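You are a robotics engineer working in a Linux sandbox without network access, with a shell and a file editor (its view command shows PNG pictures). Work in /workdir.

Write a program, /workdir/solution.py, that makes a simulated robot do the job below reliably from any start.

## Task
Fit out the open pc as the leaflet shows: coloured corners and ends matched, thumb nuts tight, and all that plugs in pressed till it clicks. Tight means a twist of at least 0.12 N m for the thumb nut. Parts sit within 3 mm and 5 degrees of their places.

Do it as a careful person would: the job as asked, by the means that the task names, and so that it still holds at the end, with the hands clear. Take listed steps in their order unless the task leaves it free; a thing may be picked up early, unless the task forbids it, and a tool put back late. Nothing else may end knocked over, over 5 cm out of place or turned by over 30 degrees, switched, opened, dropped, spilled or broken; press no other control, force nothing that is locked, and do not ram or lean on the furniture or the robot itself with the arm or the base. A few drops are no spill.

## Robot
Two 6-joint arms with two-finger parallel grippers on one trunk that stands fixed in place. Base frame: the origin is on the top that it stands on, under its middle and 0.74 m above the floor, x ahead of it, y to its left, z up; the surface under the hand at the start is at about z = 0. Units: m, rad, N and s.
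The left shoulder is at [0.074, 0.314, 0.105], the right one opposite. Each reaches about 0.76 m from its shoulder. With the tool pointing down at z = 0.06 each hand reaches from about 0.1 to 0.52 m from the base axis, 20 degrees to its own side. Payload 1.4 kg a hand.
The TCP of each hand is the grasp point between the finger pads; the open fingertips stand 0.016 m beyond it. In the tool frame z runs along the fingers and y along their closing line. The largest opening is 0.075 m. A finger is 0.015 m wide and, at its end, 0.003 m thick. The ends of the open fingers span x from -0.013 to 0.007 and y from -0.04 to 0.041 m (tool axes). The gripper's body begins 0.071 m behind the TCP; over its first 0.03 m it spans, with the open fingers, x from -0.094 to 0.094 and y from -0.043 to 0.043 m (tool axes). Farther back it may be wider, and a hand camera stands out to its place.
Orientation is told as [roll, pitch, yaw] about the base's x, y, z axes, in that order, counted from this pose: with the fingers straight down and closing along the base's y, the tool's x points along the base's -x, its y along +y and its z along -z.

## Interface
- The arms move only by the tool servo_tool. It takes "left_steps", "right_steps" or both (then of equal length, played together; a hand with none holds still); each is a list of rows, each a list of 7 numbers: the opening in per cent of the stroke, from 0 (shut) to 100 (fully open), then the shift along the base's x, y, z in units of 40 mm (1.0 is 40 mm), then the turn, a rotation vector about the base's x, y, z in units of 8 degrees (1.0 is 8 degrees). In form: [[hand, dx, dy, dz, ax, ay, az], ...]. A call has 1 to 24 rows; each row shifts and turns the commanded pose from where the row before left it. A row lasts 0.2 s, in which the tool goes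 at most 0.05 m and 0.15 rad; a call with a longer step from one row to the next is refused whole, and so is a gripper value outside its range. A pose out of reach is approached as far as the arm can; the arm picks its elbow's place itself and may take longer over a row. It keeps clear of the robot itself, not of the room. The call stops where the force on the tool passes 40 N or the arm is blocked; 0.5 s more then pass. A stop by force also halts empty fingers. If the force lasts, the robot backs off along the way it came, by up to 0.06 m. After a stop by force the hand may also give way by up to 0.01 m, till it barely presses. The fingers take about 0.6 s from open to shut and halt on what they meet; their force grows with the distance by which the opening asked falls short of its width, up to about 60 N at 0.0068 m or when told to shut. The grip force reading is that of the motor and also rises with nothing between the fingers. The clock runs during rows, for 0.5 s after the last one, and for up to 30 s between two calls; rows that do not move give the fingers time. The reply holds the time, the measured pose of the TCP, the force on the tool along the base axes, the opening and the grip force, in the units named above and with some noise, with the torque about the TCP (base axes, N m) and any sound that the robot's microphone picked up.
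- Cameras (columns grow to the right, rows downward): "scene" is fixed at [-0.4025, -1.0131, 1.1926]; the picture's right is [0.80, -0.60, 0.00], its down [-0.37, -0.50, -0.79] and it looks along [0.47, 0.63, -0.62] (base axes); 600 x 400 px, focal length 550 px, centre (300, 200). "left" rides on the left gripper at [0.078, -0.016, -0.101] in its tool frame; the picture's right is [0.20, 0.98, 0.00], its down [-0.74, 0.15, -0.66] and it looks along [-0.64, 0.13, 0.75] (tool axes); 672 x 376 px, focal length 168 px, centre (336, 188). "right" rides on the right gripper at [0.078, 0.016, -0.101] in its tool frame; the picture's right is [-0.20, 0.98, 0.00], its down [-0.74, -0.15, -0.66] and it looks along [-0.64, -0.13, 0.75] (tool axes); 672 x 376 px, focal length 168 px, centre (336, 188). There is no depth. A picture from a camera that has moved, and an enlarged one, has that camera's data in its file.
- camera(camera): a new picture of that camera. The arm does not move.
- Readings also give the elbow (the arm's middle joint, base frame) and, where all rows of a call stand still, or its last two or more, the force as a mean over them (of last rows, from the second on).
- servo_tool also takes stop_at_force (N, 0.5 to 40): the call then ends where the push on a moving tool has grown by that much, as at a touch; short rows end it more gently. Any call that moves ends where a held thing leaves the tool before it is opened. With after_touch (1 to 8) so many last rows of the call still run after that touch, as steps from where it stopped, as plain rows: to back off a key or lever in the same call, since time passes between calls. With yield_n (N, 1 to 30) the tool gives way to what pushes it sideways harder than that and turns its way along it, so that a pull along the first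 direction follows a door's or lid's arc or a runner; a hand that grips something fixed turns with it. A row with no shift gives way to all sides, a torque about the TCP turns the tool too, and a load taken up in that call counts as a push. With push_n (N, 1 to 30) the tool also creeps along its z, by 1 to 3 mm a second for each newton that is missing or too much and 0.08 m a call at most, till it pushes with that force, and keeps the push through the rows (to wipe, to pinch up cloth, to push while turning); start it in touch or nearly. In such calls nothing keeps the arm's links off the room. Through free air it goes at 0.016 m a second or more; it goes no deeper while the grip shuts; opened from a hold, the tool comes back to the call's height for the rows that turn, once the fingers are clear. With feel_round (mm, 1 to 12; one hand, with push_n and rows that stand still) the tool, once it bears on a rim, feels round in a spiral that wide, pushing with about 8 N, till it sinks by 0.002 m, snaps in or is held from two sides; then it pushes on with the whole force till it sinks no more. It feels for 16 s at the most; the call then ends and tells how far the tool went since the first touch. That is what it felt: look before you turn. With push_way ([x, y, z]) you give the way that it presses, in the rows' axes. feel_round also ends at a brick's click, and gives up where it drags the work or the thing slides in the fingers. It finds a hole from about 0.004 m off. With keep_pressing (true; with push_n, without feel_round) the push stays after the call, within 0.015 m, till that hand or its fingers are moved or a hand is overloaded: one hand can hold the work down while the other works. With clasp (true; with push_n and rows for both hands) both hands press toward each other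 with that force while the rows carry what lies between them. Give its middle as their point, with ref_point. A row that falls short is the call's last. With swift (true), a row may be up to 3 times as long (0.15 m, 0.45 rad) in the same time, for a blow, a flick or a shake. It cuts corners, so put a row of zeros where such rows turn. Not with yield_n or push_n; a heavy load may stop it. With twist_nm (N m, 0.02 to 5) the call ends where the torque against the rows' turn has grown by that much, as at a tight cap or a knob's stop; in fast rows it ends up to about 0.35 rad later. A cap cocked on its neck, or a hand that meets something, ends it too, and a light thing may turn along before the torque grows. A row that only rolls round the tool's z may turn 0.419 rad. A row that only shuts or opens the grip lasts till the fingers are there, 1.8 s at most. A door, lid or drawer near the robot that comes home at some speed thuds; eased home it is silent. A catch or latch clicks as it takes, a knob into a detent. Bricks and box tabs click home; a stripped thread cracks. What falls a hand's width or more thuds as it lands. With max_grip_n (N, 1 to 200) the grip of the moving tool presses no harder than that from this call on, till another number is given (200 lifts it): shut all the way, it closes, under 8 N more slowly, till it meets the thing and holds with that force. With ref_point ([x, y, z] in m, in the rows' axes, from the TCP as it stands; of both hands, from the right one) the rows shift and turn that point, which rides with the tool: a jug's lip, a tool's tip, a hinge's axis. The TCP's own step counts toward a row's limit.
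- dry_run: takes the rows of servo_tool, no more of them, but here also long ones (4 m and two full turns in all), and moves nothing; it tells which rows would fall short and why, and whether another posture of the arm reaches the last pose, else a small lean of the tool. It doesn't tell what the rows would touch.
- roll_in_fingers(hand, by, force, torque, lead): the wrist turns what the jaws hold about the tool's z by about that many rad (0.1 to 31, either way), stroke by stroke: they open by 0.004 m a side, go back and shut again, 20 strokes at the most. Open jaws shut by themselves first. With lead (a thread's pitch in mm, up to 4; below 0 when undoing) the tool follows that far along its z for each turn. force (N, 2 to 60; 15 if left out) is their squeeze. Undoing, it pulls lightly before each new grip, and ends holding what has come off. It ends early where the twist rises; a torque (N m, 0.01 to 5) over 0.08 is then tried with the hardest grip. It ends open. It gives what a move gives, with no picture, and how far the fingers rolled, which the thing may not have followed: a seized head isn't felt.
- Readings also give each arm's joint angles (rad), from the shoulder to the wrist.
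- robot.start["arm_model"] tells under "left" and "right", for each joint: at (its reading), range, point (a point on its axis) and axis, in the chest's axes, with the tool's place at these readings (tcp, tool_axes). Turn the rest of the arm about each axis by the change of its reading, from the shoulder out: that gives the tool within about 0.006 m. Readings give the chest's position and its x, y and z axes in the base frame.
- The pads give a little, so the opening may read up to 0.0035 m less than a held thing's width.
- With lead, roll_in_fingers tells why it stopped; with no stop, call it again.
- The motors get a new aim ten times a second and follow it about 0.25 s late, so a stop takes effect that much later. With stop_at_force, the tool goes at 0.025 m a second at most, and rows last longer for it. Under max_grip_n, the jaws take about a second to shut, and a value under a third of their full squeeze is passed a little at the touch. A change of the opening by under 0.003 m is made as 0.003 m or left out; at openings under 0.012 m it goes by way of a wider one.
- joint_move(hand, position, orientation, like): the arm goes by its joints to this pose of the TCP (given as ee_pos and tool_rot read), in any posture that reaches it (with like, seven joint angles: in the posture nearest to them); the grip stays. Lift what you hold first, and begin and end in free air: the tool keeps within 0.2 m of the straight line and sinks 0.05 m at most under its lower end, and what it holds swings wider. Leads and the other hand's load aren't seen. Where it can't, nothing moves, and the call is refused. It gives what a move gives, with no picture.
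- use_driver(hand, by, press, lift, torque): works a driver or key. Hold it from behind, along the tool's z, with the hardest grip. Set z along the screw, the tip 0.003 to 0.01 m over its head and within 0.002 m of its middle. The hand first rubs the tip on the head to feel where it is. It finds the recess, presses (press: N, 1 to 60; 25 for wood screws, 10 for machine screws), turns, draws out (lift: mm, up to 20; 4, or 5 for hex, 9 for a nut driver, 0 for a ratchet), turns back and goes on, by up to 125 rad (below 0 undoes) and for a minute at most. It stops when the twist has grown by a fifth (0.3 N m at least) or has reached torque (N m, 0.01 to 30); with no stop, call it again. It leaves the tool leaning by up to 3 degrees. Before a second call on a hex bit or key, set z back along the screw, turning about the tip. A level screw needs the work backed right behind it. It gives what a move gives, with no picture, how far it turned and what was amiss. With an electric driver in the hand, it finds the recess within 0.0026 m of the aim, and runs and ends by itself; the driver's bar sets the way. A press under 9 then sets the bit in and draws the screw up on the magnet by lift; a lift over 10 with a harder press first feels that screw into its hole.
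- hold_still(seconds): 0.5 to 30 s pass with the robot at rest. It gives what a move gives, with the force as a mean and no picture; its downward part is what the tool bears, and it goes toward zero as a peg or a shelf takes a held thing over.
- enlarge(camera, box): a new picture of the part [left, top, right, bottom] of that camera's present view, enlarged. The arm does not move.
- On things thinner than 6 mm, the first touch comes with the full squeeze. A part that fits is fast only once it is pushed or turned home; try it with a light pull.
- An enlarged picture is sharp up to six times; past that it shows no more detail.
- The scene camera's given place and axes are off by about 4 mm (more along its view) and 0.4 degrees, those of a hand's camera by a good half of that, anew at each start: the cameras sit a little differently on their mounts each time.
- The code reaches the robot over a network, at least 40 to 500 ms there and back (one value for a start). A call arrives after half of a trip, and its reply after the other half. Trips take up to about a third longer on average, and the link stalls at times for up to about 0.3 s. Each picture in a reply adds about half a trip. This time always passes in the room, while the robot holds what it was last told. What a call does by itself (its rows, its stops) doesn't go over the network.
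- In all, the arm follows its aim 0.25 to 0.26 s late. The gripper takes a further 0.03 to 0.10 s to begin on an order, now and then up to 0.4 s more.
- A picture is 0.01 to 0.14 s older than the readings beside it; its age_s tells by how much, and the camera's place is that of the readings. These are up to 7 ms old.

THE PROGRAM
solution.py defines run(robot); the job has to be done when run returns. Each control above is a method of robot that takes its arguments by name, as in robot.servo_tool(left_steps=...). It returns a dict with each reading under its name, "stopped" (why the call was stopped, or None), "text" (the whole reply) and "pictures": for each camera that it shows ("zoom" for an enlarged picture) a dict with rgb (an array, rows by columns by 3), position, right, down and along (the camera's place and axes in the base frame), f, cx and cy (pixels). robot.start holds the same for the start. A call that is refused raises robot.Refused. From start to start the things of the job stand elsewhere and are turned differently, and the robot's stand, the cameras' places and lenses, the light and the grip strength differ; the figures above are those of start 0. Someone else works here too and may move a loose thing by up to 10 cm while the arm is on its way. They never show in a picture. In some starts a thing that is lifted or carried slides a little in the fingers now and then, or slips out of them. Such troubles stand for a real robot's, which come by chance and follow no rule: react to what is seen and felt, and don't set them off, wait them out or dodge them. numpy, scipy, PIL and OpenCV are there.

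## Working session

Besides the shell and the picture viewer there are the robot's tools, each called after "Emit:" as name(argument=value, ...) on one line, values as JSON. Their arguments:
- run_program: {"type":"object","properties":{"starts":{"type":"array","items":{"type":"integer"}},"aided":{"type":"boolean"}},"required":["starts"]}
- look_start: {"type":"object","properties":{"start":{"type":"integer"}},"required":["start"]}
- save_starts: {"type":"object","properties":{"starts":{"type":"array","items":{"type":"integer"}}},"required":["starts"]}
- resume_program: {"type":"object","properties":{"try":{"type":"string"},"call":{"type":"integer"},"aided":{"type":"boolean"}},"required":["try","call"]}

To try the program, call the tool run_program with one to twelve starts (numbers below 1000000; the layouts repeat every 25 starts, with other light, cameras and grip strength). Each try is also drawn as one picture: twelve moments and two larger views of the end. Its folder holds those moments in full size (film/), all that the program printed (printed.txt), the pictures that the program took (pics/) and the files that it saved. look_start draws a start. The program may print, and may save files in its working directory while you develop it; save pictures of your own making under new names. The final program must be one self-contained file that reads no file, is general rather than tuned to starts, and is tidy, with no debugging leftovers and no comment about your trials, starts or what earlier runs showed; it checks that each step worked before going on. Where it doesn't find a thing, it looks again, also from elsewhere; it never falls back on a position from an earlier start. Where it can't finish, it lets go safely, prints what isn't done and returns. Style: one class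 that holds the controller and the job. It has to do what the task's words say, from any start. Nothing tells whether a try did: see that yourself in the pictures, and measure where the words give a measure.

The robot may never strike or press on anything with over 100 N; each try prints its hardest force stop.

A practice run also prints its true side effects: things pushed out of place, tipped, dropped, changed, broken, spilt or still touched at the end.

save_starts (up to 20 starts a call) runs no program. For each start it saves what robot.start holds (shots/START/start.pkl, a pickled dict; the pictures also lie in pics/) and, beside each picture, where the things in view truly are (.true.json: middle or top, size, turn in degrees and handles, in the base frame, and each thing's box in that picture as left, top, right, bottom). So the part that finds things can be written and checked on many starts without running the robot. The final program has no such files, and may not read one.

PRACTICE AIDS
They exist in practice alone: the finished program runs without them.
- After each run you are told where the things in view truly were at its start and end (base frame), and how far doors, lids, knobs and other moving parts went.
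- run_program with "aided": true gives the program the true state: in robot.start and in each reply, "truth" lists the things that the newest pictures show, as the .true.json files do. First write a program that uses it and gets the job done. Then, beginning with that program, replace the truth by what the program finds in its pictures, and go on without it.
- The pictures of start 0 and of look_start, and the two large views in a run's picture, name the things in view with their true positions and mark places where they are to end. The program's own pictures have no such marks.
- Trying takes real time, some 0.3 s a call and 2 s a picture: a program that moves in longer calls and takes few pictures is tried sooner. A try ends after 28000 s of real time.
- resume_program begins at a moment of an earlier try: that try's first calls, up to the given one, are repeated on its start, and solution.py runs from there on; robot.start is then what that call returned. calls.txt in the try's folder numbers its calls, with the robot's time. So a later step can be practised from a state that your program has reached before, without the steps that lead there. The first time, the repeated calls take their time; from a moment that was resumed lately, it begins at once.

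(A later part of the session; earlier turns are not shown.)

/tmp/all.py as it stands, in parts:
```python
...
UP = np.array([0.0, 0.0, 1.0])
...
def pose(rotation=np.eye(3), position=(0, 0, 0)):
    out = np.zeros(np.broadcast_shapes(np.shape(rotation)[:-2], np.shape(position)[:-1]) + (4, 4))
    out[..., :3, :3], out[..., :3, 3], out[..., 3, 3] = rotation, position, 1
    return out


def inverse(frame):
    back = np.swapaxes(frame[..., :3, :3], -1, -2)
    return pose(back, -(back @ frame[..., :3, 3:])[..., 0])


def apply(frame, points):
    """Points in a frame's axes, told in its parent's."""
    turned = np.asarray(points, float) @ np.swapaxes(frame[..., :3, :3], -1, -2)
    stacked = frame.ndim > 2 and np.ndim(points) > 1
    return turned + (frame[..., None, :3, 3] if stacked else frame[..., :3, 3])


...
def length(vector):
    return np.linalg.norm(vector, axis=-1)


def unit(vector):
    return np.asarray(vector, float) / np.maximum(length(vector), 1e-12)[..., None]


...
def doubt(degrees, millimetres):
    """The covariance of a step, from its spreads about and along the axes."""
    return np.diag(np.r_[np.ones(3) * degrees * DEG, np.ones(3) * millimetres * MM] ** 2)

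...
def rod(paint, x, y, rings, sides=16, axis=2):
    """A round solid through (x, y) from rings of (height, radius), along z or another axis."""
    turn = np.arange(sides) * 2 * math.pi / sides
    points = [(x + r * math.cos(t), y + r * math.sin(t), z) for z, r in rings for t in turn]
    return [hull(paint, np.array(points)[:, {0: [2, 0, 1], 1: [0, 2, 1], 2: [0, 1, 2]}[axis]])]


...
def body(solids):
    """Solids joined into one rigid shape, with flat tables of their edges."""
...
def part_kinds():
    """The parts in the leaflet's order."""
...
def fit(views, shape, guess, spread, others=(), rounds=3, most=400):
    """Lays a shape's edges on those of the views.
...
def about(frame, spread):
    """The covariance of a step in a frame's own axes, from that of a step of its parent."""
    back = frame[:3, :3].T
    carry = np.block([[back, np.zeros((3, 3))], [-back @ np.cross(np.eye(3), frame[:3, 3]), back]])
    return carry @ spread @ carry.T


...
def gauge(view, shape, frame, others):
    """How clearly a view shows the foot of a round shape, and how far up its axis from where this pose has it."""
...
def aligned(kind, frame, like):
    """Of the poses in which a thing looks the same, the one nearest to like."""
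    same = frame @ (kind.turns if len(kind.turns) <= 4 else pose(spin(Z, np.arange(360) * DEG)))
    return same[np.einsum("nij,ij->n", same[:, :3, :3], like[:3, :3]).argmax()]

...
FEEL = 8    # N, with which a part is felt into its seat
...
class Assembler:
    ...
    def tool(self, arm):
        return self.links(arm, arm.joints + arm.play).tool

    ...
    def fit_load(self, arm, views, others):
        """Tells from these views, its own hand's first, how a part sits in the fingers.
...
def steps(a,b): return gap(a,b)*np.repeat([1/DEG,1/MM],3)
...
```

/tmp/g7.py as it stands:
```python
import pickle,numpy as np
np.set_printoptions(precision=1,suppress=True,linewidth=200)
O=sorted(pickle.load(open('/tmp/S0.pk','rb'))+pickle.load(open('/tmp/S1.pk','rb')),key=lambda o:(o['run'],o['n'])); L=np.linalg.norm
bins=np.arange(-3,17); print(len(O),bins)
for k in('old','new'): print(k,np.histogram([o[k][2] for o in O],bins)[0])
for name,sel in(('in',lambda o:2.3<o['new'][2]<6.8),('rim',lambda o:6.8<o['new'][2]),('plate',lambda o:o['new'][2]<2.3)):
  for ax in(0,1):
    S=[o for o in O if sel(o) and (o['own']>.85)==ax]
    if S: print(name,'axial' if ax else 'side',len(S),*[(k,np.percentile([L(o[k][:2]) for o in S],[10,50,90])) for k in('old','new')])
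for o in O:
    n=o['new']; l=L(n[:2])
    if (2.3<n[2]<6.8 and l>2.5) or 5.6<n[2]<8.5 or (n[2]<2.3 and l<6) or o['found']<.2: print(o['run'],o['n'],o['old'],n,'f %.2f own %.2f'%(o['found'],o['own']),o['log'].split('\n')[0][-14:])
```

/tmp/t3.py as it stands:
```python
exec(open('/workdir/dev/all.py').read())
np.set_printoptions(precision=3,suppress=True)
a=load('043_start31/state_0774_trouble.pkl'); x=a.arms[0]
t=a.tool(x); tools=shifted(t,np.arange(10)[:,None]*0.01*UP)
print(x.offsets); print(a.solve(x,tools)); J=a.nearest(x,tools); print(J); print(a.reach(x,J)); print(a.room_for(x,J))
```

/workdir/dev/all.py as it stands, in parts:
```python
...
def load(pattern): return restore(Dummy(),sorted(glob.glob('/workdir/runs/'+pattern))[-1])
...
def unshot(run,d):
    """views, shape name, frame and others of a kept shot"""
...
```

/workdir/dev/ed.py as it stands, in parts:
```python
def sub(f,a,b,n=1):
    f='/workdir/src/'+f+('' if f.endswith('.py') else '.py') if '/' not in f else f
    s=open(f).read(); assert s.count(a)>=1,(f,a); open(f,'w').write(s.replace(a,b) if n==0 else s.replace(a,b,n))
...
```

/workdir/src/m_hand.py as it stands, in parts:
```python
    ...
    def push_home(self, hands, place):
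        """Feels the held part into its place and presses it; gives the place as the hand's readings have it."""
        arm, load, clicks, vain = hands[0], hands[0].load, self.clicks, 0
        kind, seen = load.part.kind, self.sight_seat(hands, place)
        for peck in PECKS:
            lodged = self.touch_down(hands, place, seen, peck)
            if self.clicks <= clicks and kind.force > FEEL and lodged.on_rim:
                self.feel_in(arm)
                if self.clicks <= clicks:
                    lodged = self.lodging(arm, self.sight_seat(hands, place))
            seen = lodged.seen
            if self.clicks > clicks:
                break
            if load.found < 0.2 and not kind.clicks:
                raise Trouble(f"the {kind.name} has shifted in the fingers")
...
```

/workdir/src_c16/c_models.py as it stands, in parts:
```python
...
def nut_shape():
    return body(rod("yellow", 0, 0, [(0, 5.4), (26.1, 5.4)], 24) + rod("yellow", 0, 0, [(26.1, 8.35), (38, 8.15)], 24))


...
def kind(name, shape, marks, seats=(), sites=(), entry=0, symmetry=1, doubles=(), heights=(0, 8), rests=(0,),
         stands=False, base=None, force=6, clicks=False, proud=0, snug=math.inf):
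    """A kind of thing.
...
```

View /tmp/b.png

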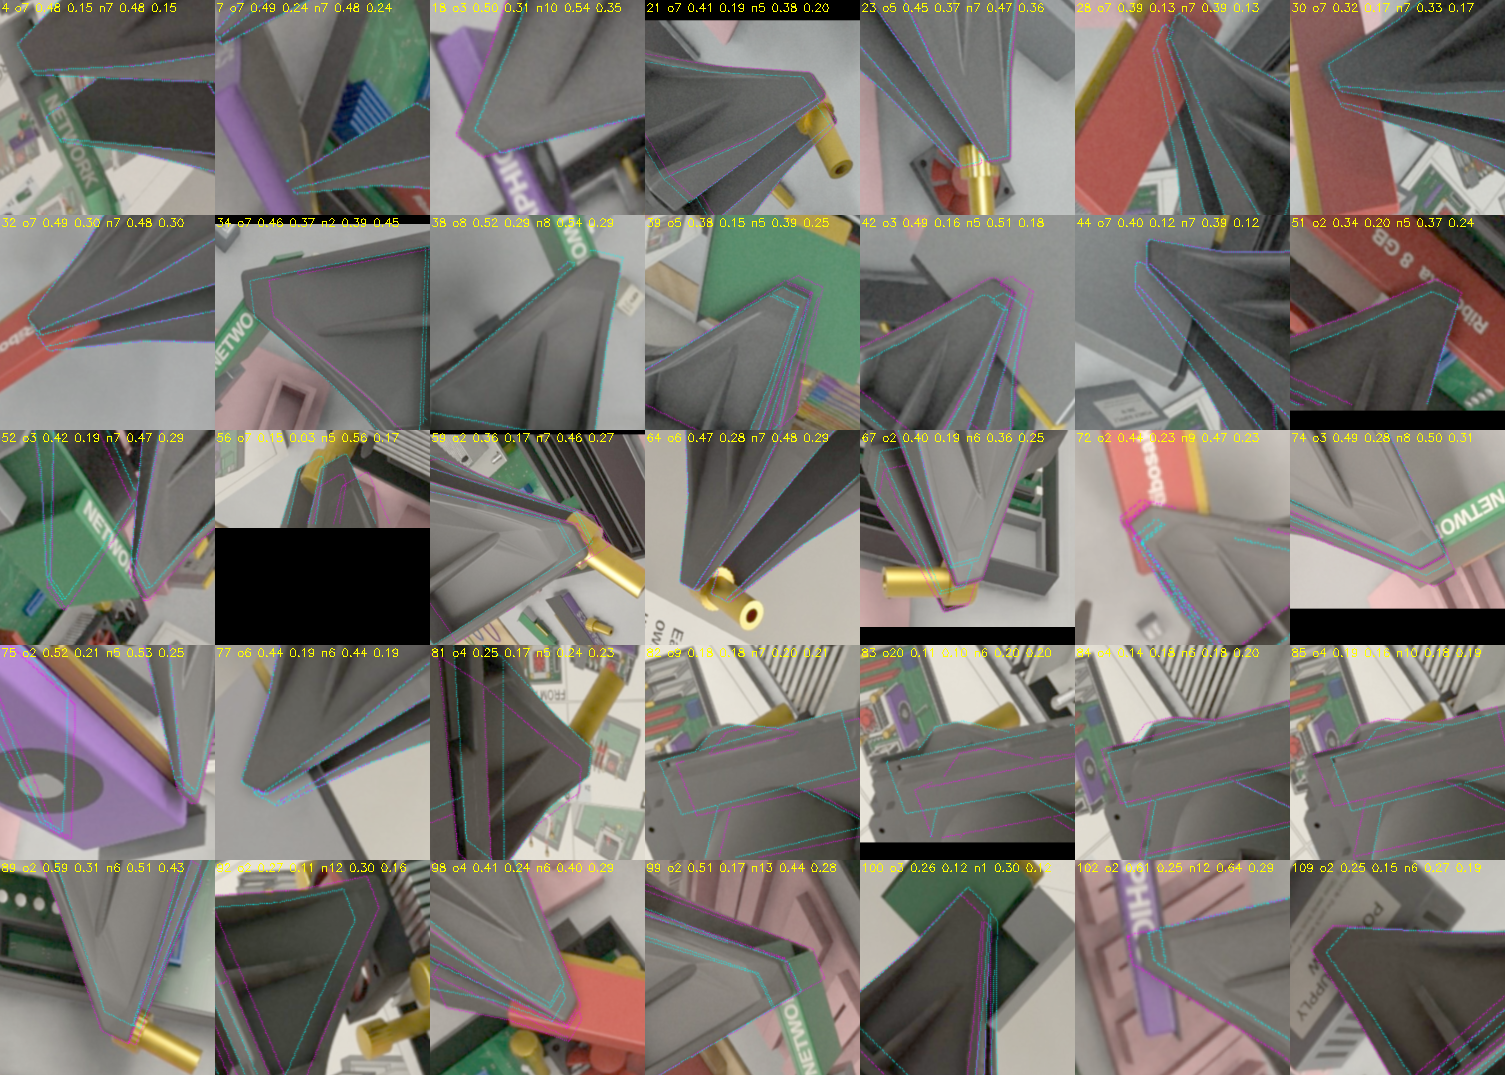

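```bash
cd /workdir && cat > /tmp/h5.py <<'EOF'
exec(open('/workdir/dev/all.py').read())
shot=lambda *a:None
D=pickle.load(open('/tmp/nuts.pk','rb')); K=part_kinds()[2]; G=inverse(K.grips.pose); run,lo,hi=sys.argv[1],int(sys.argv[2]),int(sys.argv[3])
s=[d for d in D if d['run']==run and lo<=d['n']<=hi and d['name']=='load']
_h=home_in
def home_in(views,shape,guess,*a):
    r=_h(views,shape,guess,*a); print('      wide %.2f'%r.found,steps(guess,aligned(K,r.pose,guess)),[round(fit([v],shape,r.pose,doubt(.01,.01),a[1],1).found,2) for v in views]); return r
L0=inverse(s[0]['views'][0]['tool'])@s[0]['frame']; pts=[[0,0,0],[0,0,.038]]
nom=G[length(apply(G,pts)-apply(L0,pts)).sum(1).argmin()]; print('nominal',nom[:3,3]*1e3,nom[:3,2]*100)
arm=Record(load=Record(part=Record(kind=K,shape=K.shape),pose=nom,sure=False,found=0),width=0)
for d in s:
    V,others=unshot(d['run'],d); a=CUR[0]; a.scene=lambda *k:others; a.robot.n=d['n']; a.fit_load(arm,V,others)
    print('      foot',arm.load.pose[:3,3]*1e3,'axis',arm.load.pose[:3,2]*100,'across %.2f'%abs(unit(V[-1].pose[:3,3]-d['frame'][:3,3])@V[0].tool[:3,1]))
EOF
python3 /tmp/h5.py 057_start72 234 333 | cut -c1-130;  python3 /tmp/h5.py 056_start81 340 370 | cut -c1-130
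```

```text
nominal [-9.9 -0.  22.4] [ 70.7   0.  -70.7]
[234]    gauge -0.00 -8.5
[234] load thumb nut views 1 found 0.18 width 0.0 [ 0.  -2.6  0.   1.9  0.4  1.8]
      foot [-9.9 -0.  22.4] axis [ 70.7   0.  -70.7] across 0.10
[237]    gauge 0.62 0.0
      wide 0.19 [  0.   14.7   0.  -16.5   3.7 -13.6] [0.18, 0.2]
[237] load thumb nut views 2 found 0.09 width 0.0 [ 0.  -1.1  0.   1.1  0.1  1. ]
      foot [-9.9 -0.  22.4] axis [ 70.7   0.  -70.7] across 0.68
[244]    gauge 0.83 1.2
      wide 0.24 [-0.  -7.1 -0.   0.8  0.3  0.1] [0.18, 0.3]
[244] load thumb nut views 2 found 0.20 width 0.0 [-0.  -3.3 -0.   2.  -0.2  0.1]
      foot [-8.6 -0.2 21.9] axis [ 74.6  -0.  -66.6] across 0.88
[251]    gauge 0.70 -4.5
      wide 0.42 [-0.  -0.6 -0.  -2.1  1.1  0. ] [0.41, 0.42]
[251] load thumb nut views 2 found 0.42 width 0.0 [ 0.  -0.6  0.  -1.8  1.1  4.7]
      foot [-10.6   0.9  26.5] axis [ 75.3   0.  -65.8] across 0.98
[258]    gauge 0.70 6.2
      wide 0.19 [-0.  -3.5  0.   4.  -0.6 -0. ] [0.21, 0.15]
[258] load thumb nut views 2 found 0.19 width 0.0 [-0.  -0.2 -0.   3.4 -0.3 -5.6]
      foot [-10.6   0.9  26.5] axis [ 75.3   0.  -65.8] across 0.79
[261]    gauge 0.69 5.8
      wide 0.18 [ 0.  -3.3  0.   3.7 -0.5 -0. ] [0.19, 0.16]
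[261] load thumb nut views 2 found 0.16 width 0.0 [-0.  -0.  -0.   3.2 -0.2 -5.1]
      foot [-10.6   0.9  26.5] axis [ 75.3   0.  -65.8] across 0.78
[273]    gauge 0.63 7.2
      wide 0.22 [ 0.  14.6 -0.  -6.5 -0.8 -0.4] [0.24, 0.16]
[273] load thumb nut views 2 found 0.12 width 0.0 [-0.   0.5 -0.   4.  -0.3 -6.3]
      foot [-10.6   0.9  26.5] axis [ 75.3   0.  -65.8] across 0.74
[277]    gauge 0.71 6.2
      wide 0.22 [ 0.  -3.6  0.   4.  -0.6 -1.2] [0.21, 0.24]
[277] load thumb nut views 2 found 0.16 width 0.0 [-0.   0.4 -0.   3.5 -0.3 -5.5]
      foot [-10.6   0.9  26.5] axis [ 75.3   0.  -65.8] across 0.78
[290]    gauge 0.62 6.8
      wide 0.24 [ 0.   6.1  0.  -1.2 -1.2 -1.7] [0.23, 0.22]
[290] load thumb nut views 2 found 0.14 width 0.0 [-0.   1.4 -0.   4.  -0.3 -5.5]
      foot [-10.6   0.9  26.5] axis [ 75.3   0.  -65.8] across 0.75
[302]    gauge 0.80 5.5
      wide 0.26 [ 0.  -2.1  0.   2.9 -0.5 -0. ] [0.18, 0.35]
[302] load thumb nut views 2 found 0.24 width 0.0 [-0.  -0.9 -0.   2.9 -0.3 -5.2]
      foot [-7.9  0.7 21.2] axis [ 76.3   0.  -64.6] across 0.81
[308]    gauge 0.82 -5.0
      wide 0.36 [-0.   0.7 -0.  -1.8  0.3  0. ] [0.41, 0.27]
[308] load thumb nut views 2 found 0.36 width 0.0 [ 0.   0.7  0.  -2.8  0.3  4.5]
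      foot [-10.5   0.9  25.8] axis [ 75.6   0.  -65.5] across 0.96
[315]    gauge 0.74 4.8
      wide 0.22 [-0.  -3.4  0.   3.4 -0.6 -0. ] [0.2, 0.27]
[315] load thumb nut views 2 found 0.21 width 0.0 [-0.  -0.6 -0.   2.6 -0.2 -4.3]
      foot [-8.1  0.7 21.3] axis [ 76.2   0.  -64.7] across 0.84
[318]    gauge 0.78 -0.5
      wide 0.24 [-0.  -2.8  0.   1.5 -0.3  0. ] [0.21, 0.3]
[318] load thumb nut views 2 found 0.24 width 0.0 [-0.  -2.1 -0.  -0.7 -0.2 -0.3]
      foot [-9.2  0.5 20.8] axis [ 78.6   0.  -61.8] across 0.84
[333]    gauge 0.73 0.2
      wide 0.21 [-0.  -0.8  0.   0.5 -0.2 -0. ] [0.2, 0.25]
[333] load thumb nut views 2 found 0.22 width 0.0 [ 0.  -0.7  0.   0.1 -0.2 -0.4]
      foot [-9.3  0.3 20.3] axis [ 79.3   0.  -60.9] across 0.82
nominal [-16.   -0.   39.2] [ 50.    0.  -86.6]
[352]    gauge 0.50 2.5
      wide 0.32 [ 0.  11.4  0.  -5.7 -0.7  0. ] [0.35, 0.25]
[352] load thumb nut views 2 found 0.25 width 0.0 [-0.   4.4 -0.  -0.8  0.3 -0.3]
      foot [-14.4   0.3  40.1] axis [ 43.1  -0.  -90.2] across 0.45
[356]    gauge 0.83 2.5
      wide 0.31 [ 0.   2.9 -0.  -1.4 -0.4 -0. ] [0.29, 0.34]
[356] load thumb nut views 2 found 0.31 width 0.0 [-0.   2.9 -0.   0.8 -0.4 -2.3]
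      foot [-12.   -0.1  38.5] axis [ 38.5  -0.  -92.3] across 0.46
[370]    gauge 0.35 -1.2
      wide 0.26 [ 0.  -0.6  0.  -0.7 -0.2  0. ] [0.28, 0.21]
[370] load thumb nut views 2 found 0.25 width 0.0 [-0.   0.4 -0.   0.8 -0.4  0.3]
      foot [-11.   -0.5  38.9] axis [ 37.9  -0.  -92.5] across 0.45
```

```bash
cd /workdir && cat > /tmp/h6.py <<'EOF'
exec(open('/workdir/dev/all.py').read())
D=pickle.load(open('/tmp/nuts.pk','rb')); K=part_kinds()[2]
mk=lambda top,r,sh=5.4:body(rod("yellow", 0, 0, [(0, sh), (26.1, sh)], 24) + rod("yellow", 0, 0, [(26.1, r), (38, top)], 24))
shapes=[K.shape,mk(8,8.2),mk(7.85,8.1),mk(7.7,8.0)]; out=[]
for d in D[int(sys.argv[1])::2]:
    if d['name']!='load' or len(d['views'])<2 or not d['others']: continue
    F=d['frame']; own=abs(unit(F[:3,3]-d['views'][0]['pose'][:3,3])@F[:3,2])
    if own<.85 and d['n']%4: continue
    V,others=unshot(d['run'],d); c,g=gauge(V[1],K.shape,F,others)
    if c<.6: continue
    F=F@pose(position=g*UP); sight=unit(apply(F,[0,0,.032])-V[0].pose[:3,3]); r=[]
    for s in shapes:
        f=fit(V[:1],s,F,about(pose(position=[0,0,-.032]),doubt(.5,3)),others,6); r.append(((apply(f.pose,[0,0,.032])-apply(F,[0,0,.032]))@sight*1e3,f.found,fit(V[1:],s,F,doubt(1,.7),others,3).found))
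    out.append((own,d['arms'][d['views'][0]['arm']=='right']['width'],r))
pickle.dump(out,open('/tmp/Q%s.pk'%sys.argv[1],'wb'))
EOF
time (python3 /tmp/h6.py 0 & python3 /tmp/h6.py 1; wait); python3 - <<'EOF'
import pickle,numpy as np
np.set_printoptions(precision=2,suppress=True,linewidth=200)
O=pickle.load(open('/tmp/Q0.pk','rb'))+pickle.load(open('/tmp/Q1.pk','rb'))
for name,f in(('axial head',lambda o:o[0]>.85 and o[1]>.012),('axial shaft',lambda o:o[0]>.85 and o[1]<.012),('mid',lambda o:.5<o[0]<.85),('side',lambda o:o[0]<.5)):
    R=np.array([o[2] for o in O if f(o)]); print(name,len(R),'depth 25/50/75',np.percentile(R[...,0],[25,50,75],axis=0).T.tolist().__repr__()[:0],np.percentile(R[...,0],[25,50,75],axis=0).T.ravel(),'found',R[...,1].mean(0),'wit',R[...,2].mean(0))
EOF
```

```text
axial head 186 depth 25/50/75  [ 0.77  1.63  2.3  -0.64  0.03  1.05 -2.39 -1.56  0.03 -4.08 -2.96 -1.  ] found [0.34 0.34 0.33 0.32] wit [0.44 0.44 0.44 0.44]
axial shaft 21 depth 25/50/75  [ 0.27  4.46  4.84  2.37  2.75  3.14  0.74  1.12  1.58 -1.17 -0.84  1.05] found [0.23 0.23 0.23 0.23] wit [0.28 0.3  0.29 0.29]
mid 60 depth 25/50/75  [-0.26  0.28  0.76 -0.47 -0.23  0.17 -1.06 -0.76 -0.38 -1.83 -1.19 -0.7 ] found [0.39 0.39 0.39 0.38] wit [0.39 0.38 0.37 0.38]
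side 26 depth 25/50/75  [-0.62 -0.19  0.34 -0.61 -0.14  0.26 -0.71 -0.26  0.21 -0.64 -0.27  0.11] found [0.38 0.38 0.37 0.38] wit [0.41 0.41 0.41 0.41]
real	0m38.015s
user	1m11.681s
sys	0m1.592s
```

```bash
cd /workdir && python3 - <<'EOF'
exec(open('/workdir/dev/ed.py').read())
sub('c_models','[(26.1, 8.35), (38, 8.15)]','[(26.1, 8.2), (38, 7.95)]')
sub('m_hand','if self.clicks <= clicks and kind.force > FEEL and lodged.on_rim:','if self.clicks <= clicks and (kind.force > FEEL or kind.round) and lodged.on_rim:')
EOF
cat /tmp/m2.py | head -30; sed -n '/^def kind(/,/"""A kind/p' src/c_models.py; (python3 /tmp/g6.py 0 046,047,056,057 & python3 /tmp/g6.py 1 046,047,056,057; wait); python3 /tmp/g7.py
```

```text
exec(open('/workdir/dev/mock.py').read())
import io,contextlib
for pat,steps_ in (('056_start81/state_*after_2_0*',[(2,1),(2,2)]),('056_start77/state_0342*',[(2,3)]),('043_start26/state_*stock.pkl',[(6,0),(8,0),(10,0)])):
    a,m=mocked(pat); b=io.StringIO()
    with contextlib.redirect_stdout(b): r=job(a,steps_,400,900)
    print(pat,[l[:150] for l in b.getvalue().split('\n') if l.startswith(('Try','CRASH','FAIL','RESULT'))])
def kind(name, shape, marks, seats=(), sites=(), entry=0, symmetry=1, doubles=(), heights=(0, 8), rests=(0,),
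         stands=False, base=None, force=6, clicks=False, proud=0, snug=math.inf):
    """A kind of thing.
265 [-3 -2 -1  0  1  2  3  4  5  6  7  8  9 10 11 12 13 14 15 16]
old [  1   1   3   7   2   2  15 124  10   4   4   8  30  47   6   1   0   0   0]
new [ 0  0  3  8  1  1 35 95 16  3  1  3 24 54 20  1  0  0  0]
in side 105 ('old', array([0.1, 0.3, 0.7])) ('new', array([0.2, 0.4, 0.8]))
in axial 43 ('old', array([0.2, 0.3, 1.1])) ('new', array([0.3, 0.7, 2. ]))
rim side 46 ('old', array([1.1, 2.6, 3.8])) ('new', array([1.3, 2.7, 3.8]))
rim axial 59 ('old', array([0.7, 1.9, 3.2])) ('new', array([1.5, 2.7, 5.8]))
plate side 2 ('old', array([5.4, 5.4, 5.5])) ('new', array([5.8, 6.6, 7.3]))
plate axial 10 ('old', array([2.1, 2.8, 3.5])) ('new', array([ 9. ,  9.6, 10.1]))
046_start62 318 [0.1 0.  4.5] [-1.7 -2.8  8.4] f 0.13 own 0.68 auge 0.58 -2.2
046_start66 257 [-8.3  2.1  5.6] [-8.3  2.5  5.6] f 0.10 own 0.15 gauge 0.63 0.0
046_start66 305 [5.2 1.8 0.6] [5.4 1.4 0.5] f 0.10 own 0.16 gauge 0.10 1.2
046_start67 299 [-1.8 -4.1  3.9] [-3.4 -6.   5.7] f 0.30 own 0.98 gauge 0.14 4.0
046_start67 319 [-1.  -9.3  1.3] [ -3.1 -10.9   3. ] f 0.29 own 0.99 auge 0.00 -8.5
046_start67 341 [0.1 0.1 5.6] [-1.4 -1.6  7.2] f 0.23 own 0.98 gauge 0.41 4.0
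046_start73 450 [ 0.2 -0.2  4.3] [ 0.3 -0.9  6.7] f 0.33 own 0.96 gauge 0.22 0.2
047_start74 254 [0.1 0.1 4.7] [-0.2 -0.2  4.3] f 0.19 own 0.25 auge 0.61 -0.2
047_start75 457 [ 0.1 -0.7  4.7] [-0.6 -0.3  5.7] f 0.19 own 0.24 auge 0.61 -0.5
047_start76 270 [-0.3 -0.2  5.1] [-2.2 -0.6  6.9] f 0.18 own 0.60 auge 0.61 -2.2
047_start76 384 [0.9 0.2 9.5] [0.7 0.4 8.1] f 0.26 own 0.98 gauge 0.11 5.2
047_start79 688 [ 0.5  3.  11.4] [ 0.3 -0.  12. ] f 0.19 own 0.23 auge 0.78 -0.2
047_start79 751 [ 2.6 -3.   5.3] [ 2.7 -3.3  5.2] f 0.21 own 0.20 auge 0.73 -0.2
047_start81 371 [ 0.2 -0.   4.4] [-0.1  0.1  4.6] f 0.20 own 0.98 gauge 0.09 3.8
047_start81 778 [ 2.6 -1.3  0.3] [9.1 3.8 0.9] f 0.19 own 0.97 uge -0.00 -8.5
047_start81 800 [ 2.3 -0.5  0.1] [8.9 4.4 0.9] f 0.20 own 0.97 uge -0.00 -8.5
047_start81 870 [ 2.2  0.3 -0.1] [8.3 5.1 0.6] f 0.19 own 0.98 uge -0.00 -8.5
047_start81 898 [ 2.7 -1.  -0.1] [8.8 3.6 0.6] f 0.18 own 0.98 uge -0.00 -8.5
047_start81 998 [0.1 0.  4.6] [-0.9 -2.6  4.8] f 0.31 own 0.98 gauge 0.61 0.2
056_start79 291 [-4.5 -3.7  9.3] [-4.5 -4.2 12.2] f 0.16 own 0.24 gauge 0.78 0.2
056_start81 301 [ 1.  -2.1  9.7] [ 2.2 -1.7  9.4] f 0.19 own 0.98 gauge 0.71 1.2
056_start81 370 [0.8 0.5 4.3] [1.9 5.  3.4] f 0.28 own 0.97 gauge 0.20 0.5
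057_start67 261 [0.4 0.1 4.7] [0.  0.2 4.4] f 0.19 own 0.24 auge 0.64 -0.5
057_start68 455 [-0.2 -0.2  5.1] [0.  0.3 4.4] f 0.19 own 0.87 gauge 0.06 2.0
057_start72 147 [-0.1  2.5  3.3] [-0.1  3.   2.5] f 0.28 own 0.28 auge 0.53 -1.2
057_start72 273 [5.4 1.7 7.1] [5.  0.9 6.8] f 0.15 own 0.97 gauge 0.60 7.2
```

```bash
cd /workdir && ls && wc -l src/*.py && cat exp/t3.py | cut -c1-200
```

```text
__pycache__
dev
exp
final.sh
mk.sh
pics
runs
shots
solution.py
src
src_c10
src_c11
src_c12
src_c13
src_c14
src_c15
src_c16
src_c6
src_c7
src_c8
src_c9
start0
survey.py
survey2.py
   103 src/a_head.py
    96 src/b_solids.py
   235 src/c_models.py
   240 src/d_vision.py
   383 src/d_vision2.py
   237 src/e_arm.py
    55 src/f_map.py
    56 src/f_plan.py
   323 src/g_robot.py
   147 src/h_calib.py
   151 src/i_find.py
   253 src/j_plan.py
    96 src/k_work.py
   227 src/l_look.py
   393 src/m_hand.py
   119 src/n_job.py
  3114 total
def go(robot):
    a=known(robot)
    if a.start_no not in (64,75): Assembler.tighten=lambda s,n: True
    return job(a,[0,1,2],330,520)
def run(robot):
    quietly(lambda: go(robot))
```

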